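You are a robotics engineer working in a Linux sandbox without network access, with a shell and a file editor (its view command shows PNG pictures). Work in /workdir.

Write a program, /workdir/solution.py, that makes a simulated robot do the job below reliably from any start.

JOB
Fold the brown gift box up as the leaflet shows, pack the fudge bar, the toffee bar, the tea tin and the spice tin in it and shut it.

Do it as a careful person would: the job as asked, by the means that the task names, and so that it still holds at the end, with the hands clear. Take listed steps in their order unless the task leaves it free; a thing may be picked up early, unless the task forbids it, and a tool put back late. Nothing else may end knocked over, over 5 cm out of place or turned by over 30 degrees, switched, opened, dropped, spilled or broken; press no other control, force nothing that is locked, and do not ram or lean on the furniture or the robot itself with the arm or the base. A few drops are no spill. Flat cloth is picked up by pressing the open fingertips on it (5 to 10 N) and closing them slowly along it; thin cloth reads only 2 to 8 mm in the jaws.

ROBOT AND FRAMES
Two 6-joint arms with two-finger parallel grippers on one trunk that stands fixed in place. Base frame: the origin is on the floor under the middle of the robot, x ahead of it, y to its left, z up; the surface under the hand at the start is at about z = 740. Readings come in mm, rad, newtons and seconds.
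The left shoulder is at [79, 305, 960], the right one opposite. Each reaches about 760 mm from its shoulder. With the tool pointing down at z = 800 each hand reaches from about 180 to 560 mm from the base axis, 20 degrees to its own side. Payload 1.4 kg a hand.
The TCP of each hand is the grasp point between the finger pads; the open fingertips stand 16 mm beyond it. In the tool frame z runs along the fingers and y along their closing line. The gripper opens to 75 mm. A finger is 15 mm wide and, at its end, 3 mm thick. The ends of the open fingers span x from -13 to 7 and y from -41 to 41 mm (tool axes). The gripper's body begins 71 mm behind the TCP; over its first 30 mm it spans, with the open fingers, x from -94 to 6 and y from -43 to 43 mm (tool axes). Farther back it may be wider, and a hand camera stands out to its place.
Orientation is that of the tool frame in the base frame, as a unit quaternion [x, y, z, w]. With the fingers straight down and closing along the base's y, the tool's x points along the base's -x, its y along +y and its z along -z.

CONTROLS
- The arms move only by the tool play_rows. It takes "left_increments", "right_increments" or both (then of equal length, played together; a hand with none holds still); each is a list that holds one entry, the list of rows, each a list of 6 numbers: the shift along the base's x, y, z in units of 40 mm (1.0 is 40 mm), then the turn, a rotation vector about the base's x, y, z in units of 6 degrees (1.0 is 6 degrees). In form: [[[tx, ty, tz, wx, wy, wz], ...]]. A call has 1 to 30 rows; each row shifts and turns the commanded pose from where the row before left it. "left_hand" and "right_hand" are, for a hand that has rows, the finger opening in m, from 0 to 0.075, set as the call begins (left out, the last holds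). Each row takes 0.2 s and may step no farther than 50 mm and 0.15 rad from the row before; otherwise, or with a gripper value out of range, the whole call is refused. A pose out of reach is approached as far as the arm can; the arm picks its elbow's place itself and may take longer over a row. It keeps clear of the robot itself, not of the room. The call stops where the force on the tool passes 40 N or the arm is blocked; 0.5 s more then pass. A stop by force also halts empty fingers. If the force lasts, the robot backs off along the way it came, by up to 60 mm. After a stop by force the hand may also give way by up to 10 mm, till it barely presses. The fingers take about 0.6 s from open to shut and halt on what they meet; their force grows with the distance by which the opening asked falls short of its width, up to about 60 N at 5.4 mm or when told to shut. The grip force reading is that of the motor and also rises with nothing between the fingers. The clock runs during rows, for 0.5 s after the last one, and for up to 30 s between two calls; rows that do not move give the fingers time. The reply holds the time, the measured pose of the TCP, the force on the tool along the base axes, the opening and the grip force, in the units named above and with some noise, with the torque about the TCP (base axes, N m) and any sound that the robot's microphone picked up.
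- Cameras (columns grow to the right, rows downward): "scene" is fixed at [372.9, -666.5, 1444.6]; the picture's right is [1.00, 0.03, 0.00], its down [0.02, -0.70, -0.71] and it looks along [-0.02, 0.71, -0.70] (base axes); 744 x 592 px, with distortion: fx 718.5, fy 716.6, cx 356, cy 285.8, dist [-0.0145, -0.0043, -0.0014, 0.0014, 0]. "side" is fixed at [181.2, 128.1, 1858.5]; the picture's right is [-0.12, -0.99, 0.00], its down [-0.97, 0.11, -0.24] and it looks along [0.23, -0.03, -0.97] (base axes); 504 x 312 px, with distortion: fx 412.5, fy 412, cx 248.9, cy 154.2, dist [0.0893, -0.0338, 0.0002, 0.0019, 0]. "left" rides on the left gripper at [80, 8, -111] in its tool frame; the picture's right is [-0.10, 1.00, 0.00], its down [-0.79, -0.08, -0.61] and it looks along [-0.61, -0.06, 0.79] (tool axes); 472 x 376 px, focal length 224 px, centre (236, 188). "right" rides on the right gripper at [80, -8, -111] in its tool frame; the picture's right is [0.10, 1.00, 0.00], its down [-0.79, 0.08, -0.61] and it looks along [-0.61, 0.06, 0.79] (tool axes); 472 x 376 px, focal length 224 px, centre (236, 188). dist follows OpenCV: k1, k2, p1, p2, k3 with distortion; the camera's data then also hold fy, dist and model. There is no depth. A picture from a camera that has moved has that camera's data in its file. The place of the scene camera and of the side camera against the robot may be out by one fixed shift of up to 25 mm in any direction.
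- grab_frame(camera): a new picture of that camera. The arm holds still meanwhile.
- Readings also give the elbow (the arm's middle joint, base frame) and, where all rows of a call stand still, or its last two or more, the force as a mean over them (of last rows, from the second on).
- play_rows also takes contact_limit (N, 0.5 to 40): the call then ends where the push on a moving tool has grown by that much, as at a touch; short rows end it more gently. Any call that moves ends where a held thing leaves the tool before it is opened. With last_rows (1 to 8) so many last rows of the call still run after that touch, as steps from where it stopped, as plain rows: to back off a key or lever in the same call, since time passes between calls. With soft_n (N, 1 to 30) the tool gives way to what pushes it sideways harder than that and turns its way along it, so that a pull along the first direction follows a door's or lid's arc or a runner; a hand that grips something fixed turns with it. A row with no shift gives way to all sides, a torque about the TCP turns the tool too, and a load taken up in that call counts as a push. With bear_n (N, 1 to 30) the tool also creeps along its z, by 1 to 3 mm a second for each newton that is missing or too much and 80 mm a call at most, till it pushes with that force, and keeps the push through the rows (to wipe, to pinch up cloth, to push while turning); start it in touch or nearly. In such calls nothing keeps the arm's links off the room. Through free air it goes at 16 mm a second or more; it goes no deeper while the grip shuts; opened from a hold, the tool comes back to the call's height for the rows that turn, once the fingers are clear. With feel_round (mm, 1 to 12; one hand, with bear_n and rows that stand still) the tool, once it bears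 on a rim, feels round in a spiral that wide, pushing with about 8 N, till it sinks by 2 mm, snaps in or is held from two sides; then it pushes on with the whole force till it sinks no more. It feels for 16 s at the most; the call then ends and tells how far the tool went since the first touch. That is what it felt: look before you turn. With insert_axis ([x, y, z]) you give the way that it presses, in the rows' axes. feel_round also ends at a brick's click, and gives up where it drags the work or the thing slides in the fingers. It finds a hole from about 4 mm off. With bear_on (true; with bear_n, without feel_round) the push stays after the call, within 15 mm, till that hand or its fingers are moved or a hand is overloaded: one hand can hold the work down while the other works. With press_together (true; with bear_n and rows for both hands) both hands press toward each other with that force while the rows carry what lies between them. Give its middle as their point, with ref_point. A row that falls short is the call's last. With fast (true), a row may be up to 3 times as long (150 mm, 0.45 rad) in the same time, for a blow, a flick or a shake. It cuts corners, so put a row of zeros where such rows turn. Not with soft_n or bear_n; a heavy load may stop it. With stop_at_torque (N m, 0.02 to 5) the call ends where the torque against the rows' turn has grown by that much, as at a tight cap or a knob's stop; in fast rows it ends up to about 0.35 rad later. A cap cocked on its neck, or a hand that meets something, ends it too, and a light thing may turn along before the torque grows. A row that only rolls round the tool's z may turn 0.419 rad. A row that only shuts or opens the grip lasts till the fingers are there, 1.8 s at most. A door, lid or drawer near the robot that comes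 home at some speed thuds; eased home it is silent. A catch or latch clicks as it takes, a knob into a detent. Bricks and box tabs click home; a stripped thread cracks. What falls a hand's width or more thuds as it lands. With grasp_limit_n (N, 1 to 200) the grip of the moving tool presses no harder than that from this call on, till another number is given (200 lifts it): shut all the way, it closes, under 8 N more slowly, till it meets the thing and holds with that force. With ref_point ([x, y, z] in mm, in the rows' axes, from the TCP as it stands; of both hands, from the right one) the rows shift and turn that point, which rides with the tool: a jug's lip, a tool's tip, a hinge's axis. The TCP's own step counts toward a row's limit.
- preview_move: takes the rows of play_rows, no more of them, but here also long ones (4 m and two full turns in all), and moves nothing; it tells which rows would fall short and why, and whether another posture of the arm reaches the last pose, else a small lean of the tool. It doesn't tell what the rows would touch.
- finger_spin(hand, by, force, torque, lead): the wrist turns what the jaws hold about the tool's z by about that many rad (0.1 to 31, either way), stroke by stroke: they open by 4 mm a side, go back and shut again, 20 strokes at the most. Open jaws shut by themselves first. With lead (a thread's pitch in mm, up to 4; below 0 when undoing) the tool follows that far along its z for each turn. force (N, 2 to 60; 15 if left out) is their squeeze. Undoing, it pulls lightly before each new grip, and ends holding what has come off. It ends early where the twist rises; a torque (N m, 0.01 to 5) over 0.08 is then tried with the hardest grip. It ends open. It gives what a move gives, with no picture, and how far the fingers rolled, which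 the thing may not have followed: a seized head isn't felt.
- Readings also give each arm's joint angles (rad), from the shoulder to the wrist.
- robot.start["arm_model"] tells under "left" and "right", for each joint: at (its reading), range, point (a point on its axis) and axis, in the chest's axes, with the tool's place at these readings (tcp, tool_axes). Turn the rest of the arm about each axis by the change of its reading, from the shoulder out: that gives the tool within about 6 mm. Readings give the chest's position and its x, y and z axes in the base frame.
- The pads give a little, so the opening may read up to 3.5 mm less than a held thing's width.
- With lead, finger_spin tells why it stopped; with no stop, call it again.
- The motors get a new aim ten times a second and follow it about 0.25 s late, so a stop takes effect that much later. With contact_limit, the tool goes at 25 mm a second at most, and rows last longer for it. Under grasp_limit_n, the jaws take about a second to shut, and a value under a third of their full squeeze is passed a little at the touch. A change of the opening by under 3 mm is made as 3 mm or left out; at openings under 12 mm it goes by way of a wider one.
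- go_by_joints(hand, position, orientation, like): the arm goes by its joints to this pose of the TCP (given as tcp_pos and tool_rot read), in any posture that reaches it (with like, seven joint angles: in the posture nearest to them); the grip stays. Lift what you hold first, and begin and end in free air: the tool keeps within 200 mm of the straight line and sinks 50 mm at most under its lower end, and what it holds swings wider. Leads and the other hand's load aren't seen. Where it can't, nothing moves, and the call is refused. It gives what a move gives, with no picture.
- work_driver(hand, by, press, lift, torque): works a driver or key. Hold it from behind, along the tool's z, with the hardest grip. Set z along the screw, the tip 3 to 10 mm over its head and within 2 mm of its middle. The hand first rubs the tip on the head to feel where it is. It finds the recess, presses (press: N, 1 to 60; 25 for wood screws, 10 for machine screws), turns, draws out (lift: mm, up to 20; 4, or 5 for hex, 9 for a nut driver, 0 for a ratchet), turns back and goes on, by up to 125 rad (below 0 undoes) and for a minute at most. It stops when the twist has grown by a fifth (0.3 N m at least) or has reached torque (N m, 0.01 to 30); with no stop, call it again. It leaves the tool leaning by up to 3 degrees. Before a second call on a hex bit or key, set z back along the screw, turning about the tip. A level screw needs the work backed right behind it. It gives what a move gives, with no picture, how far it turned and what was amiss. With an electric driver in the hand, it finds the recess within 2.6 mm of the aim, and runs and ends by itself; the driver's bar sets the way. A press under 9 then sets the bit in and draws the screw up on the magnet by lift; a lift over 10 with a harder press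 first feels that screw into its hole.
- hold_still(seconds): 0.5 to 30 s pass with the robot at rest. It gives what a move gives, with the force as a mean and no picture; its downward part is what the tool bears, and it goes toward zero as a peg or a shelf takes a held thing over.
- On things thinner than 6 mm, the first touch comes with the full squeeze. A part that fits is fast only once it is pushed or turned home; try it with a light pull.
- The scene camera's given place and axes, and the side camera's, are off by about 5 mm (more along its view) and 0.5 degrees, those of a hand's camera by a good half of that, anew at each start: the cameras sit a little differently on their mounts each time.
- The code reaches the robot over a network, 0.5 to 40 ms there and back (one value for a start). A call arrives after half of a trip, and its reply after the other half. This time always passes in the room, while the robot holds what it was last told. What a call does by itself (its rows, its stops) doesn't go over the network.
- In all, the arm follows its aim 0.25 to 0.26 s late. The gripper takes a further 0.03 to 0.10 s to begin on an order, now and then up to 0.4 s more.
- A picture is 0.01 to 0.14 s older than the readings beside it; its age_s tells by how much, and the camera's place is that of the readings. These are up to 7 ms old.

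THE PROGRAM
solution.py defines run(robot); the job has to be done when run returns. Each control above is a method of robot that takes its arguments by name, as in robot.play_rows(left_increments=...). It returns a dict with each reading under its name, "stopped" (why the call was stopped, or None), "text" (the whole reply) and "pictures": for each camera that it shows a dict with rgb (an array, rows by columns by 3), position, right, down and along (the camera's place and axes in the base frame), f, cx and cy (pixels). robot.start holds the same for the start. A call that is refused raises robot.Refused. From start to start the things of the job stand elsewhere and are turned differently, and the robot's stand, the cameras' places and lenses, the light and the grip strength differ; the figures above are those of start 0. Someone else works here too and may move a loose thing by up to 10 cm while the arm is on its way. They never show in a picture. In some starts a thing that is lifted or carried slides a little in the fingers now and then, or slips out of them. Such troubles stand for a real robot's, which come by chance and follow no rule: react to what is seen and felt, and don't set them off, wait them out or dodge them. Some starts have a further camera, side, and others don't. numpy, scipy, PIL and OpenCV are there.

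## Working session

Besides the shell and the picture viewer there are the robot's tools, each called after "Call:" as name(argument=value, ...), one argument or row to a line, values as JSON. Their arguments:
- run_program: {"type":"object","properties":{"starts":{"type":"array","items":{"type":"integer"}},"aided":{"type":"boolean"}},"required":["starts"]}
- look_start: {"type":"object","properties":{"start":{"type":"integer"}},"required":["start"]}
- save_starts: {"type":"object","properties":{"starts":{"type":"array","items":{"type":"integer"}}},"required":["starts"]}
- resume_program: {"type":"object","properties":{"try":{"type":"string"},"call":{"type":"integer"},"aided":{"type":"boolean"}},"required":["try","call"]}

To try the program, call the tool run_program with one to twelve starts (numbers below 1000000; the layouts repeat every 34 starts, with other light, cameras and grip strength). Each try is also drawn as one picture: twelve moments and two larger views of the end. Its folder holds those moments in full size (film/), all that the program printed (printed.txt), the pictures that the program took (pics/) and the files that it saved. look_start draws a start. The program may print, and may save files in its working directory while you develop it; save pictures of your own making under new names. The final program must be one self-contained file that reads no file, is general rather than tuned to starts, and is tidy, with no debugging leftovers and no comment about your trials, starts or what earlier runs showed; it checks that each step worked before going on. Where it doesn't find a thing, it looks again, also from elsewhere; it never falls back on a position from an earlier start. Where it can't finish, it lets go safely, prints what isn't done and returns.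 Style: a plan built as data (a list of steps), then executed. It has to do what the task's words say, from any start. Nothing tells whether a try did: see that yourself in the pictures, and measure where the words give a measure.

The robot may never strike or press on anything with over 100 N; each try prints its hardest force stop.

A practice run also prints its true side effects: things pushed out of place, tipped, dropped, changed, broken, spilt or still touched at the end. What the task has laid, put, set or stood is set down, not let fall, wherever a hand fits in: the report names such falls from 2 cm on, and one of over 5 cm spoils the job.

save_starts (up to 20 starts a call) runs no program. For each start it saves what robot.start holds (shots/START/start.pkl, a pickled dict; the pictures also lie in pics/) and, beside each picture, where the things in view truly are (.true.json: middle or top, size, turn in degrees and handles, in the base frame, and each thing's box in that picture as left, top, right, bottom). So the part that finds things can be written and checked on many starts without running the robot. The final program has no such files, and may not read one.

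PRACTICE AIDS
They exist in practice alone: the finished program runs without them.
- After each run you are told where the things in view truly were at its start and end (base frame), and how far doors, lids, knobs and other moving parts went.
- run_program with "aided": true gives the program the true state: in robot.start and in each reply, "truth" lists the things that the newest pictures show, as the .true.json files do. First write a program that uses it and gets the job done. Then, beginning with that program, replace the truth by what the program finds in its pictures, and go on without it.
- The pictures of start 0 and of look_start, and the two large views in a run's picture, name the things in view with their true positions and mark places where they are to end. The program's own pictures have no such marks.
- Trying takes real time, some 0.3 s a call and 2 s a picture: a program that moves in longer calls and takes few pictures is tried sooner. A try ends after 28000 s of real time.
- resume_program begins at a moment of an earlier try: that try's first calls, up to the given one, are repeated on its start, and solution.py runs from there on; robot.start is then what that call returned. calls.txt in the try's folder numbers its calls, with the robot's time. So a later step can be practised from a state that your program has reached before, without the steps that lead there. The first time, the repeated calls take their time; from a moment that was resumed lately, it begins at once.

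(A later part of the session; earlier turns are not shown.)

Call:
run_program(
  starts=[259,260,261,262,263,265,266,267,268,269,270,271],
)

```text
start 259: the program ran to its end; ended at 1056 s after 730 calls; force stops 3, the hardest at 48 N; side effects: none; picture: runs/084_start259/film.png
truly, at the start (base frame, mm): brown gift box middle [532.0, 31.0, 741.0], turned 156.0 degrees; fudge bar middle [437.0, 340.0, 751.0], turned 154.0 degrees; brown gift box inside top [532.0, 30.0, 743.0], turned 156.0 degrees; toffee bar middle [411.0, -438.0, 751.0], turned -11.0 degrees; tea tin middle [367.0, 173.0, 751.0], turned -14.0 degrees; spice tin middle [700.0, -419.0, 751.0], turned 41.0 degrees; brown gift box right lid wing middle [359.0, -119.0, 741.0], turned to 0.0 degrees (shut 90.0, open 0.0); brown gift box lid flap middle [412.0, -243.0, 741.0], turned to 0.0 degrees (shut 90.0, open 0.0); brown gift box right side middle [432.0, 75.0, 741.0], turned to -0.0 degrees (shut 90.0, open 0.0); brown gift box lid middle [451.0, -156.0, 741.0], turned to 0.0 degrees (shut 90.0, open 0.0); brown gift box right back ear middle [390.0, -20.0, 741.0], turned to 0.0 degrees (shut 90.0, open 0.0); brown gift box right front ear middle [474.0, 171.0, 741.0], turned to -0.0 degrees (shut 90.0, open 0.0); brown gift box left lid wing middle [540.0, -199.0, 741.0], turned to 0.0 degrees (shut 90.0, open 0.0); brown gift box back wall middle [490.0, -65.0, 741.0], turned to -0.0 degrees (shut 90.0, open 0.0); brown gift box front wall middle [575.0, 127.0, 741.0], turned to -0.0 degrees (shut 90.0, open 0.0); brown gift box wall top middle [586.0, 154.0, 741.0], turned to -0.0 degrees (shut 90.0, open 0.0)
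truly, at the end (base frame, mm): brown gift box middle [388.0, 33.0, 741.0], turned -179.0 degrees; fudge bar middle [352.0, 60.0, 754.0], turned 90.0 degrees; brown gift box inside top [388.0, 31.0, 743.0], turned -179.0 degrees; toffee bar middle [419.0, -1.0, 754.0], turned 91.0 degrees; spice tin middle [352.0, -10.0, 754.0], turned 147.0 degrees; brown gift box wall top middle [387.0, 109.0, 793.0], turned to 90.0 degrees (shut 90.0, open 0.0); brown gift box front wall middle [387.0, 112.0, 767.0], turned to 89.4 degrees (shut 90.0, open 0.0); brown gift box lid flap middle [387.0, 101.0, 773.0], turned to 87.8 degrees (shut 90.0, open 0.0); brown gift box inner wall middle [387.0, 105.0, 767.0], turned to 89.2 degrees (shut 90.0, open 0.0); brown gift box left front ear middle [442.0, 110.0, 767.0], turned to 89.6 degrees (shut 90.0, open 0.0); brown gift box right back ear middle [333.0, -43.0, 767.0], turned to 89.5 degrees (shut 90.0, open 0.0); brown gift box back wall middle [389.0, -47.0, 767.0], turned to 87.5 degrees (shut 90.0, open 0.0); brown gift box lid middle [388.0, 26.0, 793.0], turned to 91.8 degrees (shut 90.0, open 0.0); brown gift box right lid wing middle [310.0, 29.0, 774.0], turned to 93.1 degrees (shut 90.0, open 0.0); brown gift box right side middle [304.0, 32.0, 767.0], turned to 90.4 degrees (shut 90.0, open 0.0); brown gift box left back ear middle [444.0, -42.0, 767.0], turned to 89.4 degrees (shut 90.0, open 0.0)
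truly, parts that move: brown gift box right lid wing turns from 90 (shut) to 0 (open) degrees: 0 at the start, 0 to 172 on the way, 93.1 at the end; brown gift box lid flap turns from 90 (shut) to 0 (open) degrees: 0 at the start, 0 to 134.8 on the way, 87.8 at the end; brown gift box right side turns from 90 (shut) to 0 (open) degrees: -0 at the start, -0 to 160.7 on the way, 90.4 at the end; brown gift box lid turns from 90 (shut) to 0 (open) degrees: 0 at the start, -2.9 to 92.1 on the way, 91.8 at the end; brown gift box right back ear turns from 90 (shut) to 0 (open) degrees: 0 at the start, -77.1 to 171.9 on the way, 89.5 at the end; brown gift box right front ear turns from 90 (shut) to 0 (open) degrees: -0 at the start, -77.1 to 170.5 on the way, 89.6 at the end; brown gift box left lid wing turns from 90 (shut) to 0 (open) degrees: 0 at the start, 0 to 172 on the way, 93.2 at the end; brown gift box back wall turns from 90 (shut) to 0 (open) degrees: -0 at the start, -1.6 to 90.5 on the way, 87.5 at the end
fold the near side up: the near side is not between the fingers
The box is folded, packed and shut.

start 260: the program ran to its end; ended at 902 s after 605 calls; force stops 0; side effects: none; picture: runs/084_start260/film.png
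truly, at the start (base frame, mm): brown gift box middle [440.0, 135.0, 741.0], turned -6.0 degrees; fudge bar middle [446.0, 559.0, 751.0], turned 51.0 degrees; brown gift box inside top [440.0, 136.0, 743.0], turned -6.0 degrees; toffee bar middle [464.0, -282.0, 751.0], turned 106.0 degrees; tea tin middle [564.0, 519.0, 751.0], turned 170.0 degrees; spice tin middle [589.0, -371.0, 751.0], turned 139.0 degrees; brown gift box left back ear middle [342.0, 250.0, 741.0], turned to 0.0 degrees (shut 90.0, open 0.0); brown gift box left lid wing middle [363.0, 352.0, 741.0], turned to 0.0 degrees (shut 90.0, open 0.0); brown gift box back wall middle [451.0, 239.0, 741.0], turned to -0.0 degrees (shut 90.0, open 0.0); brown gift box left side middle [331.0, 146.0, 741.0], turned to -0.0 degrees (shut 90.0, open 0.0); brown gift box lid middle [462.0, 338.0, 741.0], turned to 0.0 degrees (shut 90.0, open 0.0); brown gift box left front ear middle [320.0, 42.0, 741.0], turned to -0.0 degrees (shut 90.0, open 0.0); brown gift box inner wall middle [422.0, -27.0, 741.0], turned to -0.0 degrees (shut 90.0, open 0.0); brown gift box wall top middle [425.0, 2.0, 741.0], turned to -0.0 degrees (shut 90.0, open 0.0); brown gift box lid flap middle [472.0, 432.0, 741.0], turned to 0.0 degrees (shut 90.0, open 0.0); brown gift box front wall middle [428.0, 30.0, 741.0], turned to -0.0 degrees (shut 90.0, open 0.0)
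truly, at the end (base frame, mm): brown gift box middle [382.0, -32.0, 741.0], turned 0.0 degrees; fudge bar middle [416.0, -1.0, 754.0], turned -90.0 degrees; brown gift box inside top [382.0, -30.0, 743.0], turned 0.0 degrees; toffee bar middle [344.0, -60.0, 754.0], turned -90.0 degrees; tea tin middle [345.0, 7.0, 754.0], turned 57.0 degrees; spice tin middle [589.0, -371.0, 751.0], turned 139.0 degrees; brown gift box lid flap middle [384.0, 230.0, 839.0], turned to 69.4 degrees (shut 90.0, open 0.0); brown gift box left lid wing middle [305.0, 159.0, 809.0], turned to 93.3 degrees (shut 90.0, open 0.0); brown gift box lid middle [384.0, 163.0, 790.0], turned to -0.6 degrees (shut 90.0, open 0.0); brown gift box right lid wing middle [462.0, 157.0, 809.0], turned to 93.1 degrees (shut 90.0, open 0.0); brown gift box wall top middle [381.0, -108.0, 793.0], turned to 89.6 degrees (shut 90.0, open 0.0); brown gift box left front ear middle [327.0, -108.0, 767.0], turned to 89.6 degrees (shut 90.0, open 0.0); brown gift box front wall middle [381.0, -112.0, 767.0], turned to 89.4 degrees (shut 90.0, open 0.0); brown gift box inner wall middle [382.0, -104.0, 767.0], turned to 89.6 degrees (shut 90.0, open 0.0); brown gift box right front ear middle [436.0, -109.0, 767.0], turned to 89.6 degrees (shut 90.0, open 0.0); brown gift box back wall middle [383.0, 71.0, 752.0], turned to 22.9 degrees (shut 90.0, open 0.0)
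truly, parts that move: brown gift box left back ear turns from 90 (shut) to 0 (open) degrees: 0 at the start, -77.5 to 171.3 on the way, 85.9 at the end; brown gift box left lid wing turns from 90 (shut) to 0 (open) degrees: 0 at the start, 0 to 172 on the way, 93.3 at the end; brown gift box back wall turns from 90 (shut) to 0 (open) degrees: -0 at the start, -1.8 to 87.8 on the way, 22.9 at the end; brown gift box left side turns from 90 (shut) to 0 (open) degrees: -0 at the start, -0 to 160.9 on the way, 89.7 at the end; brown gift box lid turns from 90 (shut) to 0 (open) degrees: 0 at the start, -3.4 to 0.1 on the way, -0.6 at the end; brown gift box left front ear turns from 90 (shut) to 0 (open) degrees: -0 at the start, -77.5 to 168.9 on the way, 89.6 at the end; brown gift box inner wall turns from 90 (shut) to 0 (open) degrees: -0 at the start, -0 to 114.3 on the way, 89.6 at the end; brown gift box wall top turns from 90 (shut) to 0 (open) degrees: -0 at the start, -0 to 98.1 on the way, 89.6 at the end
pack the spice tin: the right hand cannot reach
pack the spice tin: the right hand cannot reach
pack the spice tin: the right hand cannot reach
pack the spice tin: the right hand cannot reach
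pack the spice tin: the right hand cannot reach
pack the spice tin: the right hand cannot reach
Not done: pack the spice tin, leave room for the flap, shut the lid

start 261: the program ran to its end; ended at 988 s after 652 calls; force stops 0; side effects: none; picture: runs/084_start261/film.png
truly, at the start (base frame, mm): brown gift box middle [448.0, -107.0, 741.0], turned 131.0 degrees; fudge bar middle [370.0, 169.0, 751.0], turned -172.0 degrees; brown gift box inside top [447.0, -108.0, 743.0], turned 131.0 degrees; toffee bar middle [633.0, -474.0, 751.0], turned 67.0 degrees; tea tin middle [560.0, 312.0, 751.0], turned -5.0 degrees; spice tin middle [479.0, -371.0, 751.0], turned -34.0 degrees; brown gift box right side middle [376.0, -24.0, 741.0], turned to 0.0 degrees (shut 90.0, open 0.0); brown gift box right back ear middle [297.0, -93.0, 741.0], turned to 0.0 degrees (shut 90.0, open 0.0); brown gift box right front ear middle [455.0, 44.0, 741.0], turned to -0.0 degrees (shut 90.0, open 0.0); brown gift box right lid wing middle [226.0, -168.0, 741.0], turned to 0.0 degrees (shut 90.0, open 0.0); brown gift box back wall middle [369.0, -176.0, 741.0], turned to -0.0 degrees (shut 90.0, open 0.0); brown gift box left lid wing middle [356.0, -318.0, 741.0], turned to 0.0 degrees (shut 90.0, open 0.0); brown gift box front wall middle [527.0, -38.0, 741.0], turned to -0.0 degrees (shut 90.0, open 0.0); brown gift box lid flap middle [222.0, -303.0, 741.0], turned to 0.0 degrees (shut 90.0, open 0.0); brown gift box wall top middle [549.0, -19.0, 741.0], turned to -0.0 degrees (shut 90.0, open 0.0); brown gift box lid middle [294.0, -241.0, 741.0], turned to 0.0 degrees (shut 90.0, open 0.0)
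truly, at the end (base frame, mm): brown gift box middle [384.0, 33.0, 741.0], turned 180.0 degrees; fudge bar middle [347.0, 57.0, 754.0], turned 89.0 degrees; toffee bar middle [417.0, -3.0, 754.0], turned -90.0 degrees; tea tin middle [418.0, 62.0, 754.0], turned -108.0 degrees; spice tin middle [346.0, -9.0, 754.0], turned 69.0 degrees; brown gift box wall top middle [384.0, 109.0, 793.0], turned to 88.6 degrees (shut 90.0, open 0.0); brown gift box right front ear middle [329.0, 109.0, 767.0], turned to 89.6 degrees (shut 90.0, open 0.0); brown gift box front wall middle [384.0, 113.0, 767.0], turned to 89.4 degrees (shut 90.0, open 0.0); brown gift box lid flap middle [384.0, 101.0, 773.0], turned to 87.8 degrees (shut 90.0, open 0.0); brown gift box inner wall middle [384.0, 105.0, 768.0], turned to 90.6 degrees (shut 90.0, open 0.0); brown gift box left front ear middle [439.0, 109.0, 767.0], turned to 89.6 degrees (shut 90.0, open 0.0); brown gift box right back ear middle [328.0, -43.0, 767.0], turned to 89.5 degrees (shut 90.0, open 0.0); brown gift box back wall middle [384.0, -47.0, 767.0], turned to 87.5 degrees (shut 90.0, open 0.0); brown gift box lid middle [384.0, 26.0, 793.0], turned to 91.7 degrees (shut 90.0, open 0.0); brown gift box right lid wing middle [305.0, 30.0, 774.0], turned to 92.9 degrees (shut 90.0, open 0.0); brown gift box right side middle [300.0, 33.0, 767.0], turned to 90.0 degrees (shut 90.0, open 0.0)
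truly, parts that move: brown gift box right side turns from 90 (shut) to 0 (open) degrees: 0 at the start, 0 to 160.9 on the way, 90 at the end; brown gift box right back ear turns from 90 (shut) to 0 (open) degrees: 0 at the start, -77.7 to 170.3 on the way, 89.5 at the end; brown gift box right front ear turns from 90 (shut) to 0 (open) degrees: -0 at the start, -77.7 to 171.1 on the way, 89.6 at the end; brown gift box right lid wing turns from 90 (shut) to 0 (open) degrees: 0 at the start, 0 to 172 on the way, 92.9 at the end; brown gift box back wall turns from 90 (shut) to 0 (open) degrees: -0 at the start, -1.8 to 90.5 on the way, 87.5 at the end; brown gift box left lid wing turns from 90 (shut) to 0 (open) degrees: 0 at the start, 0 to 172 on the way, 93.2 at the end; brown gift box front wall turns from 90 (shut) to 0 (open) degrees: -0 at the start, -0 to 90.5 on the way, 89.4 at the end; brown gift box lid flap turns from 90 (shut) to 0 (open) degrees: 0 at the start, 0 to 134.7 on the way, 87.8 at the end
fold the far side up: the far side is not between the fingers
The box is folded, packed and shut.

start 262: the program ran to its end; ended at 962 s after 622 calls; force stops 0; side effects: none; picture: runs/084_start262/film.png
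truly, at the start (base frame, mm): brown gift box middle [443.0, -66.0, 741.0], turned -18.0 degrees; fudge bar middle [248.0, 272.0, 751.0], turned -61.0 degrees; brown gift box inside top [443.0, -64.0, 743.0], turned -18.0 degrees; toffee bar middle [227.0, 3.0, 751.0], turned -20.0 degrees; tea tin middle [239.0, 129.0, 751.0], turned 6.0 degrees; spice tin middle [407.0, -312.0, 751.0], turned 38.0 degrees; brown gift box left front ear middle [307.0, -133.0, 741.0], turned to -0.0 degrees (shut 90.0, open 0.0); brown gift box left side middle [338.0, -33.0, 741.0], turned to -0.0 degrees (shut 90.0, open 0.0); brown gift box left back ear middle [370.0, 67.0, 741.0], turned to 0.0 degrees (shut 90.0, open 0.0); brown gift box left lid wing middle [411.0, 162.0, 741.0], turned to 0.0 degrees (shut 90.0, open 0.0); brown gift box front wall middle [411.0, -166.0, 741.0], turned to -0.0 degrees (shut 90.0, open 0.0); brown gift box wall top middle [402.0, -193.0, 741.0], turned to -0.0 degrees (shut 90.0, open 0.0); brown gift box inner wall middle [394.0, -220.0, 741.0], turned to -0.0 degrees (shut 90.0, open 0.0); brown gift box back wall middle [474.0, 34.0, 741.0], turned to -0.0 degrees (shut 90.0, open 0.0); brown gift box lid middle [504.0, 129.0, 741.0], turned to 0.0 degrees (shut 90.0, open 0.0); brown gift box right front ear middle [515.0, -199.0, 741.0], turned to -0.0 degrees (shut 90.0, open 0.0)
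truly, at the end (base frame, mm): brown gift box middle [383.0, -34.0, 741.0], turned 0.0 degrees; fudge bar middle [414.0, 3.0, 754.0], turned -90.0 degrees; brown gift box inside top [383.0, -32.0, 743.0], turned 0.0 degrees; toffee bar middle [346.0, -53.0, 754.0], turned 90.0 degrees; tea tin middle [345.0, 9.0, 754.0], turned -34.0 degrees; spice tin middle [417.0, -64.0, 754.0], turned 123.0 degrees; brown gift box wall top middle [382.0, -110.0, 793.0], turned to 89.4 degrees (shut 90.0, open 0.0); brown gift box left front ear middle [328.0, -109.0, 767.0], turned to 89.6 degrees (shut 90.0, open 0.0); brown gift box front wall middle [382.0, -113.0, 767.0], turned to 89.4 degrees (shut 90.0, open 0.0); brown gift box lid flap middle [382.0, -101.0, 774.0], turned to 88.0 degrees (shut 90.0, open 0.0); brown gift box inner wall middle [382.0, -106.0, 767.0], turned to 89.8 degrees (shut 90.0, open 0.0); brown gift box right front ear middle [437.0, -110.0, 767.0], turned to 89.6 degrees (shut 90.0, open 0.0); brown gift box left back ear middle [327.0, 43.0, 767.0], turned to 89.5 degrees (shut 90.0, open 0.0); brown gift box back wall middle [383.0, 47.0, 767.0], turned to 87.4 degrees (shut 90.0, open 0.0); brown gift box lid middle [383.0, -26.0, 794.0], turned to 91.6 degrees (shut 90.0, open 0.0); brown gift box left lid wing middle [304.0, -30.0, 774.0], turned to 92.8 degrees (shut 90.0, open 0.0)
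truly, parts that move: brown gift box left front ear turns from 90 (shut) to 0 (open) degrees: -0 at the start, -77.9 to 169.2 on the way, 89.6 at the end; brown gift box left side turns from 90 (shut) to 0 (open) degrees: -0 at the start, -0 to 160.9 on the way, 90.2 at the end; brown gift box left back ear turns from 90 (shut) to 0 (open) degrees: 0 at the start, -77.8 to 171.9 on the way, 89.5 at the end; brown gift box left lid wing turns from 90 (shut) to 0 (open) degrees: 0 at the start, 0 to 172 on the way, 92.8 at the end; brown gift box front wall turns from 90 (shut) to 0 (open) degrees: -0 at the start, -0 to 90.5 on the way, 89.4 at the end; brown gift box wall top turns from 90 (shut) to 0 (open) degrees: -0 at the start, -0 to 97.9 on the way, 89.4 at the end; brown gift box inner wall turns from 90 (shut) to 0 (open) degrees: -0 at the start, -0 to 114 on the way, 89.8 at the end; brown gift box back wall turns from 90 (shut) to 0 (open) degrees: -0 at the start, -1.7 to 90.5 on the way, 87.4 at the end
The box is folded, packed and shut.

start 263: the program ran to its end; ended at 970 s after 638 calls; force stops 0; side effects: none; picture: runs/084_start263/film.png
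truly, at the start (base frame, mm): brown gift box middle [471.0, -63.0, 741.0], turned 176.0 degrees; fudge bar middle [666.0, 297.0, 751.0], turned -76.0 degrees; brown gift box inside top [471.0, -65.0, 743.0], turned 176.0 degrees; toffee bar middle [664.0, -343.0, 751.0], turned -43.0 degrees; tea tin middle [347.0, 211.0, 751.0], turned 9.0 degrees; spice tin middle [379.0, -465.0, 751.0], turned -28.0 degrees; brown gift box right front ear middle [370.0, 50.0, 741.0], turned to -0.0 degrees (shut 90.0, open 0.0); brown gift box right side middle [362.0, -55.0, 741.0], turned to -0.0 degrees (shut 90.0, open 0.0); brown gift box front wall middle [479.0, 41.0, 741.0], turned to -0.0 degrees (shut 90.0, open 0.0); brown gift box wall top middle [481.0, 70.0, 741.0], turned to -0.0 degrees (shut 90.0, open 0.0); brown gift box inner wall middle [483.0, 98.0, 741.0], turned to -0.0 degrees (shut 90.0, open 0.0); brown gift box right back ear middle [354.0, -159.0, 741.0], turned to 0.0 degrees (shut 90.0, open 0.0); brown gift box lid flap middle [449.0, -362.0, 741.0], turned to 0.0 degrees (shut 90.0, open 0.0); brown gift box back wall middle [463.0, -168.0, 741.0], turned to -0.0 degrees (shut 90.0, open 0.0); brown gift box right lid wing middle [357.0, -263.0, 741.0], turned to 0.0 degrees (shut 90.0, open 0.0); brown gift box left front ear middle [588.0, 33.0, 741.0], turned to -0.0 degrees (shut 90.0, open 0.0)
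truly, at the end (base frame, mm): brown gift box middle [384.0, 32.0, 741.0], turned -180.0 degrees; fudge bar middle [345.0, 60.0, 754.0], turned 90.0 degrees; brown gift box inside top [384.0, 30.0, 743.0], turned -180.0 degrees; toffee bar middle [417.0, -2.0, 754.0], turned 90.0 degrees; spice tin middle [347.0, -11.0, 754.0], turned 96.0 degrees; brown gift box wall top middle [384.0, 108.0, 793.0], turned to 88.8 degrees (shut 90.0, open 0.0); brown gift box right front ear middle [329.0, 108.0, 767.0], turned to 89.6 degrees (shut 90.0, open 0.0); brown gift box front wall middle [384.0, 111.0, 767.0], turned to 89.4 degrees (shut 90.0, open 0.0); brown gift box inner wall middle [384.0, 104.0, 768.0], turned to 90.4 degrees (shut 90.0, open 0.0); brown gift box lid flap middle [384.0, 100.0, 773.0], turned to 87.8 degrees (shut 90.0, open 0.0); brown gift box left front ear middle [439.0, 108.0, 767.0], turned to 89.6 degrees (shut 90.0, open 0.0); brown gift box right back ear middle [328.0, -44.0, 767.0], turned to 89.5 degrees (shut 90.0, open 0.0); brown gift box back wall middle [384.0, -48.0, 767.0], turned to 87.5 degrees (shut 90.0, open 0.0); brown gift box lid middle [384.0, 25.0, 793.0], turned to 91.8 degrees (shut 90.0, open 0.0); brown gift box right lid wing middle [305.0, 28.0, 774.0], turned to 92.6 degrees (shut 90.0, open 0.0); brown gift box right side middle [300.0, 32.0, 767.0], turned to 90.2 degrees (shut 90.0, open 0.0)
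truly, parts that move: brown gift box right front ear turns from 90 (shut) to 0 (open) degrees: -0 at the start, -77.5 to 169.6 on the way, 89.6 at the end; brown gift box right side turns from 90 (shut) to 0 (open) degrees: -0 at the start, -0 to 160.9 on the way, 90.2 at the end; brown gift box front wall turns from 90 (shut) to 0 (open) degrees: -0 at the start, -0 to 90.5 on the way, 89.4 at the end; brown gift box wall top turns from 90 (shut) to 0 (open) degrees: -0 at the start, -0 to 98 on the way, 88.8 at the end; brown gift box inner wall turns from 90 (shut) to 0 (open) degrees: -0 at the start, -0 to 115.2 on the way, 90.4 at the end; brown gift box right back ear turns from 90 (shut) to 0 (open) degrees: 0 at the start, -77.5 to 171.4 on the way, 89.5 at the end; brown gift box lid flap turns from 90 (shut) to 0 (open) degrees: 0 at the start, 0 to 134.9 on the way, 87.8 at the end; brown gift box back wall turns from 90 (shut) to 0 (open) degrees: -0 at the start, -1.7 to 90.5 on the way, 87.5 at the end
The box is folded, packed and shut.

start 265: the program ran to its end; ended at 943 s after 610 calls; force stops 0; side effects: none; picture: runs/084_start265/film.png
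truly, at the start (base frame, mm): brown gift box middle [421.0, -5.0, 741.0], turned -18.0 degrees; fudge bar middle [395.0, 432.0, 751.0], turned -156.0 degrees; brown gift box inside top [422.0, -3.0, 743.0], turned -18.0 degrees; toffee bar middle [357.0, -247.0, 751.0], turned -109.0 degrees; tea tin middle [482.0, 534.0, 751.0], turned -177.0 degrees; spice tin middle [613.0, -233.0, 751.0], turned -49.0 degrees; brown gift box left lid wing middle [392.0, 224.0, 741.0], turned to 0.0 degrees (shut 90.0, open 0.0); brown gift box left back ear middle [350.0, 129.0, 741.0], turned to 0.0 degrees (shut 90.0, open 0.0); brown gift box left front ear middle [284.0, -70.0, 741.0], turned to -0.0 degrees (shut 90.0, open 0.0); brown gift box lid middle [485.0, 189.0, 741.0], turned to 0.0 degrees (shut 90.0, open 0.0); brown gift box back wall middle [454.0, 95.0, 741.0], turned to -0.0 degrees (shut 90.0, open 0.0); brown gift box left side middle [317.0, 30.0, 741.0], turned to -0.0 degrees (shut 90.0, open 0.0); brown gift box front wall middle [389.0, -104.0, 741.0], turned to -0.0 degrees (shut 90.0, open 0.0); brown gift box wall top middle [379.0, -131.0, 741.0], turned to -0.0 degrees (shut 90.0, open 0.0); brown gift box inner wall middle [371.0, -158.0, 741.0], turned to -0.0 degrees (shut 90.0, open 0.0); brown gift box lid flap middle [515.0, 280.0, 741.0], turned to 0.0 degrees (shut 90.0, open 0.0)
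truly, at the end (base frame, mm): brown gift box middle [385.0, -31.0, 741.0], turned 0.0 degrees; fudge bar middle [420.0, 10.0, 754.0], turned 89.0 degrees; brown gift box inside top [385.0, -30.0, 743.0], turned 0.0 degrees; toffee bar middle [347.0, -55.0, 754.0], turned -90.0 degrees; tea tin middle [346.0, 17.0, 754.0], turned 71.0 degrees; spice tin middle [417.0, -59.0, 754.0], turned 31.0 degrees; brown gift box wall top middle [384.0, -107.0, 793.0], turned to 88.1 degrees (shut 90.0, open 0.0); brown gift box left front ear middle [330.0, -107.0, 767.0], turned to 89.6 degrees (shut 90.0, open 0.0); brown gift box front wall middle [384.0, -111.0, 767.0], turned to 89.4 degrees (shut 90.0, open 0.0); brown gift box lid flap middle [384.0, -99.0, 774.0], turned to 88.0 degrees (shut 90.0, open 0.0); brown gift box inner wall middle [384.0, -103.0, 768.0], turned to 91.1 degrees (shut 90.0, open 0.0); brown gift box right front ear middle [439.0, -107.0, 767.0], turned to 89.6 degrees (shut 90.0, open 0.0); brown gift box left back ear middle [329.0, 45.0, 767.0], turned to 89.5 degrees (shut 90.0, open 0.0); brown gift box back wall middle [385.0, 49.0, 767.0], turned to 87.5 degrees (shut 90.0, open 0.0); brown gift box lid middle [385.0, -24.0, 794.0], turned to 91.6 degrees (shut 90.0, open 0.0); brown gift box left lid wing middle [306.0, -27.0, 774.0], turned to 92.7 degrees (shut 90.0, open 0.0)
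truly, parts that move: brown gift box left lid wing turns from 90 (shut) to 0 (open) degrees: 0 at the start, 0 to 172 on the way, 92.7 at the end; brown gift box left back ear turns from 90 (shut) to 0 (open) degrees: 0 at the start, -77.7 to 172 on the way, 89.5 at the end; brown gift box left front ear turns from 90 (shut) to 0 (open) degrees: -0 at the start, -77.8 to 169.5 on the way, 89.6 at the end; brown gift box lid turns from 90 (shut) to 0 (open) degrees: 0 at the start, -3.3 to 93.7 on the way, 91.6 at the end; brown gift box back wall turns from 90 (shut) to 0 (open) degrees: -0 at the start, -1.7 to 90.5 on the way, 87.5 at the end; brown gift box left side turns from 90 (shut) to 0 (open) degrees: -0 at the start, -0 to 160.9 on the way, 90 at the end; brown gift box front wall turns from 90 (shut) to 0 (open) degrees: -0 at the start, -0 to 90.5 on the way, 89.4 at the end; brown gift box wall top turns from 90 (shut) to 0 (open) degrees: -0 at the start, -0.1 to 97.9 on the way, 88.1 at the end
The box is folded, packed and shut.

start 266: the program ran to its end; ended at 905 s after 589 calls; force stops 0; side effects: none; picture: runs/084_start266/film.png
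truly, at the start (base frame, mm): brown gift box middle [527.0, -128.0, 741.0], turned -13.0 degrees; fudge bar middle [509.0, 274.0, 751.0], turned -136.0 degrees; brown gift box inside top [527.0, -126.0, 743.0], turned -13.0 degrees; toffee bar middle [545.0, -390.0, 751.0], turned 142.0 degrees; tea tin middle [387.0, 255.0, 751.0], turned 56.0 degrees; spice tin middle [543.0, -512.0, 751.0], turned 59.0 degrees; brown gift box left front ear middle [396.0, -205.0, 741.0], turned to -0.0 degrees (shut 90.0, open 0.0); brown gift box left side middle [420.0, -103.0, 741.0], turned to -0.0 degrees (shut 90.0, open 0.0); brown gift box wall top middle [496.0, -258.0, 741.0], turned to -0.0 degrees (shut 90.0, open 0.0); brown gift box front wall middle [503.0, -230.0, 741.0], turned to -0.0 degrees (shut 90.0, open 0.0); brown gift box inner wall middle [489.0, -286.0, 741.0], turned to -0.0 degrees (shut 90.0, open 0.0); brown gift box left back ear middle [444.0, -1.0, 741.0], turned to 0.0 degrees (shut 90.0, open 0.0); brown gift box left lid wing middle [478.0, 97.0, 741.0], turned to 0.0 degrees (shut 90.0, open 0.0); brown gift box right front ear middle [609.0, -255.0, 741.0], turned to -0.0 degrees (shut 90.0, open 0.0); brown gift box back wall middle [551.0, -26.0, 741.0], turned to -0.0 degrees (shut 90.0, open 0.0); brown gift box lid middle [574.0, 71.0, 741.0], turned to 0.0 degrees (shut 90.0, open 0.0)
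truly, at the end (base frame, mm): brown gift box middle [381.0, -33.0, 741.0], turned 0.0 degrees; fudge bar middle [415.0, 1.0, 754.0], turned 90.0 degrees; brown gift box inside top [381.0, -31.0, 743.0], turned 0.0 degrees; toffee bar middle [344.0, -60.0, 754.0], turned -90.0 degrees; tea tin middle [343.0, 6.0, 754.0], turned -28.0 degrees; spice tin middle [415.0, -66.0, 754.0], turned 173.0 degrees; brown gift box wall top middle [381.0, -109.0, 793.0], turned to 89.8 degrees (shut 90.0, open 0.0); brown gift box left front ear middle [327.0, -109.0, 767.0], turned to 89.6 degrees (shut 90.0, open 0.0); brown gift box front wall middle [381.0, -112.0, 767.0], turned to 89.4 degrees (shut 90.0, open 0.0); brown gift box lid flap middle [381.0, -101.0, 773.0], turned to 87.8 degrees (shut 90.0, open 0.0); brown gift box inner wall middle [381.0, -105.0, 767.0], turned to 89.4 degrees (shut 90.0, open 0.0); brown gift box right front ear middle [436.0, -109.0, 767.0], turned to 89.6 degrees (shut 90.0, open 0.0); brown gift box left back ear middle [326.0, 43.0, 767.0], turned to 89.5 degrees (shut 90.0, open 0.0); brown gift box back wall middle [381.0, 47.0, 767.0], turned to 87.5 degrees (shut 90.0, open 0.0); brown gift box lid middle [381.0, -26.0, 793.0], turned to 91.7 degrees (shut 90.0, open 0.0); brown gift box left lid wing middle [303.0, -29.0, 774.0], turned to 92.8 degrees (shut 90.0, open 0.0)
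truly, parts that move: brown gift box left front ear turns from 90 (shut) to 0 (open) degrees: -0 at the start, -77.9 to 171.8 on the way, 89.6 at the end; brown gift box left side turns from 90 (shut) to 0 (open) degrees: -0 at the start, -0 to 160.9 on the way, 90.3 at the end; brown gift box wall top turns from 90 (shut) to 0 (open) degrees: -0 at the start, -0 to 97.6 on the way, 89.8 at the end; brown gift box front wall turns from 90 (shut) to 0 (open) degrees: -0 at the start, -0 to 90.5 on the way, 89.4 at the end; brown gift box inner wall turns from 90 (shut) to 0 (open) degrees: -0 at the start, -0 to 110.1 on the way, 89.4 at the end; brown gift box left back ear turns from 90 (shut) to 0 (open) degrees: 0 at the start, -77.8 to 171.9 on the way, 89.5 at the end; brown gift box left lid wing turns from 90 (shut) to 0 (open) degrees: 0 at the start, 0 to 172 on the way, 92.8 at the end; brown gift box right front ear turns from 90 (shut) to 0 (open) degrees: -0 at the start, -78.1 to 171.8 on the way, 89.6 at the end
fold the far wing: the far wing is not between the fingers
The box is folded, packed and shut.

start 267: the program ran to its end; ended at 1039 s after 688 calls; force stops 1, the hardest at 40 N; side effects: none; picture: runs/084_start267/film.png
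truly, at the start (base frame, mm): brown gift box middle [509.0, 11.0, 741.0], turned -159.0 degrees; fudge bar middle [394.0, 327.0, 751.0], turned 38.0 degrees; brown gift box inside top [509.0, 10.0, 743.0], turned -159.0 degrees; toffee bar middle [450.0, -472.0, 751.0], turned 117.0 degrees; tea tin middle [601.0, 456.0, 751.0], turned -105.0 degrees; spice tin middle [397.0, -260.0, 751.0], turned 107.0 degrees; brown gift box right front ear middle [369.0, 70.0, 741.0], turned to -0.0 degrees (shut 90.0, open 0.0); brown gift box inner wall middle [450.0, 163.0, 741.0], turned to -0.0 degrees (shut 90.0, open 0.0); brown gift box wall top middle [460.0, 136.0, 741.0], turned to -0.0 degrees (shut 90.0, open 0.0); brown gift box front wall middle [471.0, 109.0, 741.0], turned to -0.0 degrees (shut 90.0, open 0.0); brown gift box right side middle [406.0, -28.0, 741.0], turned to -0.0 degrees (shut 90.0, open 0.0); brown gift box right back ear middle [444.0, -125.0, 741.0], turned to 0.0 degrees (shut 90.0, open 0.0); brown gift box right lid wing middle [491.0, -218.0, 741.0], turned to 0.0 degrees (shut 90.0, open 0.0); brown gift box left front ear middle [573.0, 149.0, 741.0], turned to -0.0 degrees (shut 90.0, open 0.0); brown gift box back wall middle [546.0, -86.0, 741.0], turned to -0.0 degrees (shut 90.0, open 0.0); brown gift box left side middle [611.0, 51.0, 741.0], turned to -0.0 degrees (shut 90.0, open 0.0)
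truly, at the end (base frame, mm): brown gift box middle [384.0, 30.0, 741.0], turned -179.0 degrees; brown gift box inside top [384.0, 28.0, 743.0], turned -179.0 degrees; toffee bar middle [420.0, -5.0, 754.0], turned -89.0 degrees; tea tin middle [417.0, 62.0, 754.0], turned 147.0 degrees; spice tin middle [349.0, -18.0, 754.0], turned -159.0 degrees; brown gift box wall top middle [383.0, 106.0, 793.0], turned to 89.9 degrees (shut 90.0, open 0.0); brown gift box right front ear middle [329.0, 105.0, 767.0], turned to 89.6 degrees (shut 90.0, open 0.0); brown gift box front wall middle [383.0, 109.0, 767.0], turned to 89.4 degrees (shut 90.0, open 0.0); brown gift box inner wall middle [383.0, 102.0, 767.0], turned to 89.3 degrees (shut 90.0, open 0.0); brown gift box lid flap middle [383.0, 98.0, 773.0], turned to 87.7 degrees (shut 90.0, open 0.0); brown gift box left front ear middle [437.0, 107.0, 767.0], turned to 89.6 degrees (shut 90.0, open 0.0); brown gift box back wall middle [385.0, -50.0, 767.0], turned to 87.5 degrees (shut 90.0, open 0.0); brown gift box lid middle [384.0, 23.0, 793.0], turned to 91.9 degrees (shut 90.0, open 0.0); brown gift box right lid wing middle [305.0, 25.0, 774.0], turned to 92.9 degrees (shut 90.0, open 0.0); brown gift box right side middle [300.0, 29.0, 767.0], turned to 90.9 degrees (shut 90.0, open 0.0); brown gift box left back ear middle [440.0, -45.0, 767.0], turned to 89.5 degrees (shut 90.0, open 0.0)
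truly, parts that move: brown gift box right front ear turns from 90 (shut) to 0 (open) degrees: -0 at the start, -78.2 to 170.4 on the way, 89.6 at the end; brown gift box inner wall turns from 90 (shut) to 0 (open) degrees: -0 at the start, -0 to 109.3 on the way, 89.3 at the end; brown gift box wall top turns from 90 (shut) to 0 (open) degrees: -0 at the start, -0 to 97.9 on the way, 89.9 at the end; brown gift box front wall turns from 90 (shut) to 0 (open) degrees: -0 at the start, -0 to 90.5 on the way, 89.4 at the end; brown gift box right side turns from 90 (shut) to 0 (open) degrees: -0 at the start, -0 to 161.1 on the way, 90.9 at the end; brown gift box right back ear turns from 90 (shut) to 0 (open) degrees: 0 at the start, -78.2 to 171.6 on the way, 89.5 at the end; brown gift box right lid wing turns from 90 (shut) to 0 (open) degrees: 0 at the start, 0 to 172 on the way, 92.9 at the end; brown gift box left front ear turns from 90 (shut) to 0 (open) degrees: -0 at the start, -77.7 to 172 on the way, 89.6 at the end
fold the back wall up: the back wall does not stay up
The box is folded, packed and shut.

start 268: the program ran to its end; ended at 961 s after 643 calls; force stops 0; side effects: none; picture: runs/084_start268/film.png
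truly, at the start (base frame, mm): brown gift box middle [481.0, -158.0, 741.0], turned 25.0 degrees; fudge bar middle [454.0, 221.0, 751.0], turned -146.0 degrees; brown gift box inside top [481.0, -156.0, 743.0], turned 25.0 degrees; toffee bar middle [404.0, -383.0, 751.0], turned 66.0 degrees; tea tin middle [366.0, 258.0, 751.0], turned 105.0 degrees; spice tin middle [684.0, -438.0, 751.0], turned 112.0 degrees; brown gift box lid flap middle [355.0, 113.0, 741.0], turned to 0.0 degrees (shut 90.0, open 0.0); brown gift box left lid wing middle [304.0, -11.0, 741.0], turned to 0.0 degrees (shut 90.0, open 0.0); brown gift box lid middle [395.0, 27.0, 741.0], turned to 0.0 degrees (shut 90.0, open 0.0); brown gift box right lid wing middle [484.0, 72.0, 741.0], turned to 0.0 degrees (shut 90.0, open 0.0); brown gift box back wall middle [437.0, -63.0, 741.0], turned to -0.0 degrees (shut 90.0, open 0.0); brown gift box left back ear middle [338.0, -109.0, 741.0], turned to 0.0 degrees (shut 90.0, open 0.0); brown gift box right back ear middle [537.0, -17.0, 741.0], turned to 0.0 degrees (shut 90.0, open 0.0); brown gift box left side middle [382.0, -204.0, 741.0], turned to -0.0 degrees (shut 90.0, open 0.0); brown gift box right side middle [581.0, -112.0, 741.0], turned to -0.0 degrees (shut 90.0, open 0.0); brown gift box left front ear middle [426.0, -299.0, 741.0], turned to -0.0 degrees (shut 90.0, open 0.0)
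truly, at the end (base frame, mm): brown gift box middle [383.0, -30.0, 741.0], turned 0.0 degrees; fudge bar middle [417.0, 2.0, 754.0], turned 90.0 degrees; brown gift box inside top [383.0, -29.0, 743.0], turned 0.0 degrees; toffee bar middle [345.0, -57.0, 754.0], turned 90.0 degrees; tea tin middle [344.0, 6.0, 754.0], turned 40.0 degrees; spice tin middle [420.0, -63.0, 754.0], turned -140.0 degrees; brown gift box wall top middle [383.0, -106.0, 793.0], turned to 90.4 degrees (shut 90.0, open 0.0); brown gift box left front ear middle [328.0, -106.0, 767.0], turned to 89.6 degrees (shut 90.0, open 0.0); brown gift box front wall middle [383.0, -110.0, 767.0], turned to 89.4 degrees (shut 90.0, open 0.0); brown gift box lid flap middle [383.0, -98.0, 773.0], turned to 87.7 degrees (shut 90.0, open 0.0); brown gift box inner wall middle [383.0, -103.0, 767.0], turned to 88.8 degrees (shut 90.0, open 0.0); brown gift box right front ear middle [438.0, -107.0, 767.0], turned to 89.6 degrees (shut 90.0, open 0.0); brown gift box left back ear middle [328.0, 46.0, 767.0], turned to 89.4 degrees (shut 90.0, open 0.0); brown gift box back wall middle [383.0, 50.0, 767.0], turned to 87.5 degrees (shut 90.0, open 0.0); brown gift box lid middle [383.0, -23.0, 793.0], turned to 91.9 degrees (shut 90.0, open 0.0); brown gift box left lid wing middle [305.0, -26.0, 774.0], turned to 92.7 degrees (shut 90.0, open 0.0)
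truly, parts that move: brown gift box lid flap turns from 90 (shut) to 0 (open) degrees: 0 at the start, 0 to 131.6 on the way, 87.7 at the end; brown gift box left lid wing turns from 90 (shut) to 0 (open) degrees: 0 at the start, 0 to 172 on the way, 92.7 at the end; brown gift box lid turns from 90 (shut) to 0 (open) degrees: 0 at the start, -2.7 to 93.3 on the way, 91.9 at the end; brown gift box right lid wing turns from 90 (shut) to 0 (open) degrees: 0 at the start, 0 to 172 on the way, 93.6 at the end; brown gift box back wall turns from 90 (shut) to 0 (open) degrees: -0 at the start, -1.9 to 90.5 on the way, 87.5 at the end; brown gift box left back ear turns from 90 (shut) to 0 (open) degrees: 0 at the start, -77.7 to 171.9 on the way, 89.4 at the end; brown gift box right back ear turns from 90 (shut) to 0 (open) degrees: 0 at the start, -77.5 to 166.8 on the way, 89.4 at the end; brown gift box left side turns from 90 (shut) to 0 (open) degrees: -0 at the start, -0 to 160.9 on the way, 89.6 at the end
The box is folded, packed and shut.

start 269: the program ran to its end; ended at 973 s after 645 calls; force stops 0; side effects: none; picture: runs/084_start269/film.png
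truly, at the start (base frame, mm): brown gift box middle [443.0, -77.0, 741.0], turned -156.0 degrees; fudge bar middle [290.0, 290.0, 751.0], turned 106.0 degrees; brown gift box inside top [444.0, -79.0, 743.0], turned -156.0 degrees; toffee bar middle [432.0, -444.0, 751.0], turned -179.0 degrees; tea tin middle [267.0, 110.0, 751.0], turned -142.0 degrees; spice tin middle [526.0, -572.0, 751.0], turned -21.0 degrees; brown gift box right front ear middle [300.0, -26.0, 741.0], turned to -0.0 degrees (shut 90.0, open 0.0); brown gift box inner wall middle [377.0, 71.0, 741.0], turned to -0.0 degrees (shut 90.0, open 0.0); brown gift box right side middle [343.0, -122.0, 741.0], turned to -0.0 degrees (shut 90.0, open 0.0); brown gift box wall top middle [389.0, 45.0, 741.0], turned to -0.0 degrees (shut 90.0, open 0.0); brown gift box right back ear middle [385.0, -217.0, 741.0], turned to 0.0 degrees (shut 90.0, open 0.0); brown gift box front wall middle [401.0, 18.0, 741.0], turned to -0.0 degrees (shut 90.0, open 0.0); brown gift box right lid wing middle [436.0, -307.0, 741.0], turned to 0.0 degrees (shut 90.0, open 0.0); brown gift box back wall middle [485.0, -173.0, 741.0], turned to -0.0 degrees (shut 90.0, open 0.0); brown gift box left front ear middle [501.0, 63.0, 741.0], turned to -0.0 degrees (shut 90.0, open 0.0); brown gift box lid middle [526.0, -264.0, 741.0], turned to 0.0 degrees (shut 90.0, open 0.0)
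truly, at the end (base frame, mm): brown gift box middle [383.0, 32.0, 741.0], turned -179.0 degrees; fudge bar middle [345.0, 62.0, 754.0], turned 91.0 degrees; brown gift box inside top [383.0, 31.0, 743.0], turned -179.0 degrees; toffee bar middle [417.0, 1.0, 754.0], turned -89.0 degrees; tea tin middle [417.0, 66.0, 754.0], turned 174.0 degrees; spice tin middle [347.0, -5.0, 754.0], turned 102.0 degrees; brown gift box wall top middle [383.0, 108.0, 793.0], turned to 89.8 degrees (shut 90.0, open 0.0); brown gift box right front ear middle [328.0, 108.0, 767.0], turned to 89.6 degrees (shut 90.0, open 0.0); brown gift box front wall middle [383.0, 112.0, 767.0], turned to 89.4 degrees (shut 90.0, open 0.0); brown gift box lid flap middle [383.0, 100.0, 774.0], turned to 87.9 degrees (shut 90.0, open 0.0); brown gift box inner wall middle [383.0, 104.0, 767.0], turned to 89.4 degrees (shut 90.0, open 0.0); brown gift box left front ear middle [437.0, 109.0, 767.0], turned to 89.6 degrees (shut 90.0, open 0.0); brown gift box right back ear middle [329.0, -44.0, 767.0], turned to 89.5 degrees (shut 90.0, open 0.0); brown gift box back wall middle [384.0, -48.0, 767.0], turned to 87.5 degrees (shut 90.0, open 0.0); brown gift box lid middle [384.0, 25.0, 794.0], turned to 91.7 degrees (shut 90.0, open 0.0); brown gift box right lid wing middle [305.0, 28.0, 774.0], turned to 92.7 degrees (shut 90.0, open 0.0)
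truly, parts that move: brown gift box right front ear turns from 90 (shut) to 0 (open) degrees: -0 at the start, -78.9 to 169.8 on the way, 89.6 at the end; brown gift box inner wall turns from 90 (shut) to 0 (open) degrees: -0 at the start, -0 to 110.1 on the way, 89.4 at the end; brown gift box right side turns from 90 (shut) to 0 (open) degrees: -0 at the start, -0 to 161.3 on the way, 90.5 at the end; brown gift box wall top turns from 90 (shut) to 0 (open) degrees: -0 at the start, -0 to 97.9 on the way, 89.8 at the end; brown gift box right back ear turns from 90 (shut) to 0 (open) degrees: 0 at the start, -78.9 to 171.4 on the way, 89.5 at the end; brown gift box front wall turns from 90 (shut) to 0 (open) degrees: -0 at the start, -0 to 90.5 on the way, 89.4 at the end; brown gift box right lid wing turns from 90 (shut) to 0 (open) degrees: 0 at the start, 0 to 172 on the way, 92.7 at the end; brown gift box back wall turns from 90 (shut) to 0 (open) degrees: -0 at the start, -1.8 to 90.5 on the way, 87.5 at the end
make room: the left hand was held up
The box is folded, packed and shut.

start 270: the program ran to its end; ended at 928 s after 614 calls; force stops 2, the hardest at 40 N; side effects: none; picture: runs/084_start270/film.png
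truly, at the start (base frame, mm): brown gift box middle [392.0, 22.0, 741.0], turned 170.0 degrees; fudge bar middle [337.0, 372.0, 751.0], turned -130.0 degrees; brown gift box inside top [392.0, 20.0, 743.0], turned 170.0 degrees; toffee bar middle [591.0, -284.0, 751.0], turned 40.0 degrees; tea tin middle [390.0, 271.0, 751.0], turned 16.0 degrees; spice tin middle [385.0, -361.0, 751.0], turned 137.0 degrees; brown gift box right lid wing middle [259.0, -165.0, 741.0], turned to 0.0 degrees (shut 90.0, open 0.0); brown gift box lid middle [357.0, -179.0, 741.0], turned to 0.0 degrees (shut 90.0, open 0.0); brown gift box back wall middle [374.0, -81.0, 741.0], turned to -0.0 degrees (shut 90.0, open 0.0); brown gift box right back ear middle [266.0, -62.0, 741.0], turned to 0.0 degrees (shut 90.0, open 0.0); brown gift box lid flap middle [340.0, -273.0, 741.0], turned to 0.0 degrees (shut 90.0, open 0.0); brown gift box right front ear middle [302.0, 144.0, 741.0], turned to -0.0 degrees (shut 90.0, open 0.0); brown gift box left lid wing middle [454.0, -200.0, 741.0], turned to 0.0 degrees (shut 90.0, open 0.0); brown gift box left back ear middle [482.0, -100.0, 741.0], turned to 0.0 degrees (shut 90.0, open 0.0); brown gift box right side middle [284.0, 41.0, 741.0], turned to -0.0 degrees (shut 90.0, open 0.0); brown gift box front wall middle [410.0, 125.0, 741.0], turned to -0.0 degrees (shut 90.0, open 0.0)
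truly, at the end (base frame, mm): brown gift box middle [387.0, 34.0, 741.0], turned -179.0 degrees; brown gift box inside top [387.0, 32.0, 743.0], turned -179.0 degrees; toffee bar middle [419.0, -2.0, 754.0], turned 91.0 degrees; spice tin middle [350.0, -9.0, 754.0], turned -120.0 degrees; brown gift box wall top middle [385.0, 110.0, 793.0], turned to 89.0 degrees (shut 90.0, open 0.0); brown gift box right front ear middle [331.0, 108.0, 767.0], turned to 89.6 degrees (shut 90.0, open 0.0); brown gift box front wall middle [385.0, 113.0, 767.0], turned to 89.4 degrees (shut 90.0, open 0.0); brown gift box lid flap middle [385.0, 101.0, 774.0], turned to 88.0 degrees (shut 90.0, open 0.0); brown gift box inner wall middle [385.0, 106.0, 767.0], turned to 90.2 degrees (shut 90.0, open 0.0); brown gift box left front ear middle [440.0, 111.0, 767.0], turned to 89.6 degrees (shut 90.0, open 0.0); brown gift box right back ear middle [333.0, -43.0, 767.0], turned to 89.5 degrees (shut 90.0, open 0.0); brown gift box back wall middle [388.0, -47.0, 767.0], turned to 87.4 degrees (shut 90.0, open 0.0); brown gift box lid middle [387.0, 26.0, 794.0], turned to 91.6 degrees (shut 90.0, open 0.0); brown gift box right lid wing middle [308.0, 28.0, 774.0], turned to 92.8 degrees (shut 90.0, open 0.0); brown gift box right side middle [303.0, 32.0, 767.0], turned to 90.4 degrees (shut 90.0, open 0.0); brown gift box left back ear middle [443.0, -41.0, 767.0], turned to 89.5 degrees (shut 90.0, open 0.0)
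truly, parts that move: brown gift box right lid wing turns from 90 (shut) to 0 (open) degrees: 0 at the start, 0 to 172 on the way, 92.8 at the end; brown gift box lid turns from 90 (shut) to 0 (open) degrees: 0 at the start, -2.1 to 92.1 on the way, 91.6 at the end; brown gift box back wall turns from 90 (shut) to 0 (open) degrees: -0 at the start, -1.9 to 90.5 on the way, 87.4 at the end; brown gift box right back ear turns from 90 (shut) to 0 (open) degrees: 0 at the start, -78.1 to 171.8 on the way, 89.5 at the end; brown gift box lid flap turns from 90 (shut) to 0 (open) degrees: 0 at the start, 0 to 131.1 on the way, 88 at the end; brown gift box right front ear turns from 90 (shut) to 0 (open) degrees: -0 at the start, -78.2 to 170.3 on the way, 89.6 at the end; brown gift box left lid wing turns from 90 (shut) to 0 (open) degrees: 0 at the start, 0 to 172 on the way, 93.5 at the end; brown gift box left back ear turns from 90 (shut) to 0 (open) degrees: 0 at the start, -74.3 to 172 on the way, 89.5 at the end
fold the flap: the right hand was held up
The box is folded, packed and shut.

start 271: the program ran to its end; ended at 956 s after 643 calls; force stops 0; side effects: none; picture: runs/084_start271/film.png
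truly, at the start (base frame, mm): brown gift box middle [447.0, -149.0, 741.0], turned 17.0 degrees; fudge bar middle [290.0, 205.0, 751.0], turned 177.0 degrees; brown gift box inside top [447.0, -147.0, 743.0], turned 17.0 degrees; toffee bar middle [212.0, -143.0, 751.0], turned 128.0 degrees; tea tin middle [267.0, 280.0, 751.0], turned -176.0 degrees; spice tin middle [227.0, -434.0, 751.0], turned -93.0 degrees; brown gift box left lid wing middle [293.0, 22.0, 741.0], turned to 0.0 degrees (shut 90.0, open 0.0); brown gift box left front ear middle [372.0, -281.0, 741.0], turned to -0.0 degrees (shut 90.0, open 0.0); brown gift box left side middle [342.0, -180.0, 741.0], turned to -0.0 degrees (shut 90.0, open 0.0); brown gift box lid middle [389.0, 47.0, 741.0], turned to 0.0 degrees (shut 90.0, open 0.0); brown gift box lid flap middle [362.0, 138.0, 741.0], turned to 0.0 degrees (shut 90.0, open 0.0); brown gift box left back ear middle [313.0, -80.0, 741.0], turned to 0.0 degrees (shut 90.0, open 0.0); brown gift box back wall middle [418.0, -49.0, 741.0], turned to -0.0 degrees (shut 90.0, open 0.0); brown gift box front wall middle [477.0, -250.0, 741.0], turned to -0.0 degrees (shut 90.0, open 0.0); brown gift box wall top middle [485.0, -277.0, 741.0], turned to -0.0 degrees (shut 90.0, open 0.0); brown gift box inner wall middle [493.0, -304.0, 741.0], turned to -0.0 degrees (shut 90.0, open 0.0)
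truly, at the end (base frame, mm): brown gift box middle [387.0, -32.0, 741.0], turned 0.0 degrees; fudge bar middle [422.0, 3.0, 754.0], turned 90.0 degrees; brown gift box inside top [387.0, -30.0, 743.0], turned 0.0 degrees; toffee bar middle [353.0, -61.0, 754.0], turned -90.0 degrees; tea tin middle [351.0, 9.0, 754.0], turned 151.0 degrees; spice tin middle [424.0, -63.0, 754.0], turned 42.0 degrees; brown gift box wall top middle [387.0, -108.0, 793.0], turned to 89.1 degrees (shut 90.0, open 0.0); brown gift box left front ear middle [332.0, -107.0, 767.0], turned to 89.6 degrees (shut 90.0, open 0.0); brown gift box front wall middle [387.0, -111.0, 767.0], turned to 89.4 degrees (shut 90.0, open 0.0); brown gift box lid flap middle [387.0, -100.0, 774.0], turned to 88.0 degrees (shut 90.0, open 0.0); brown gift box inner wall middle [387.0, -104.0, 767.0], turned to 90.1 degrees (shut 90.0, open 0.0); brown gift box right front ear middle [441.0, -108.0, 767.0], turned to 89.6 degrees (shut 90.0, open 0.0); brown gift box left back ear middle [333.0, 45.0, 767.0], turned to 89.5 degrees (shut 90.0, open 0.0); brown gift box back wall middle [388.0, 48.0, 767.0], turned to 87.4 degrees (shut 90.0, open 0.0); brown gift box lid middle [387.0, -25.0, 794.0], turned to 91.5 degrees (shut 90.0, open 0.0); brown gift box left lid wing middle [309.0, -28.0, 774.0], turned to 92.3 degrees (shut 90.0, open 0.0)
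truly, parts that move: brown gift box left lid wing turns from 90 (shut) to 0 (open) degrees: 0 at the start, 0 to 172 on the way, 92.3 at the end; brown gift box left front ear turns from 90 (shut) to 0 (open) degrees: -0 at the start, -76.8 to 169.3 on the way, 89.6 at the end; brown gift box left side turns from 90 (shut) to 0 (open) degrees: -0 at the start, -0 to 160.7 on the way, 90.5 at the end; brown gift box lid turns from 90 (shut) to 0 (open) degrees: 0 at the start, -2.4 to 92.4 on the way, 91.5 at the end; brown gift box lid flap turns from 90 (shut) to 0 (open) degrees: 0 at the start, 0 to 134.3 on the way, 88 at the end; brown gift box left back ear turns from 90 (shut) to 0 (open) degrees: 0 at the start, -76.8 to 170.4 on the way, 89.5 at the end; brown gift box back wall turns from 90 (shut) to 0 (open) degrees: -0 at the start, -1.8 to 90.5 on the way, 87.4 at the end; brown gift box front wall turns from 90 (shut) to 0 (open) degrees: -0 at the start, -0 to 90.5 on the way, 89.4 at the end
The box is folded, packed and shut.
```

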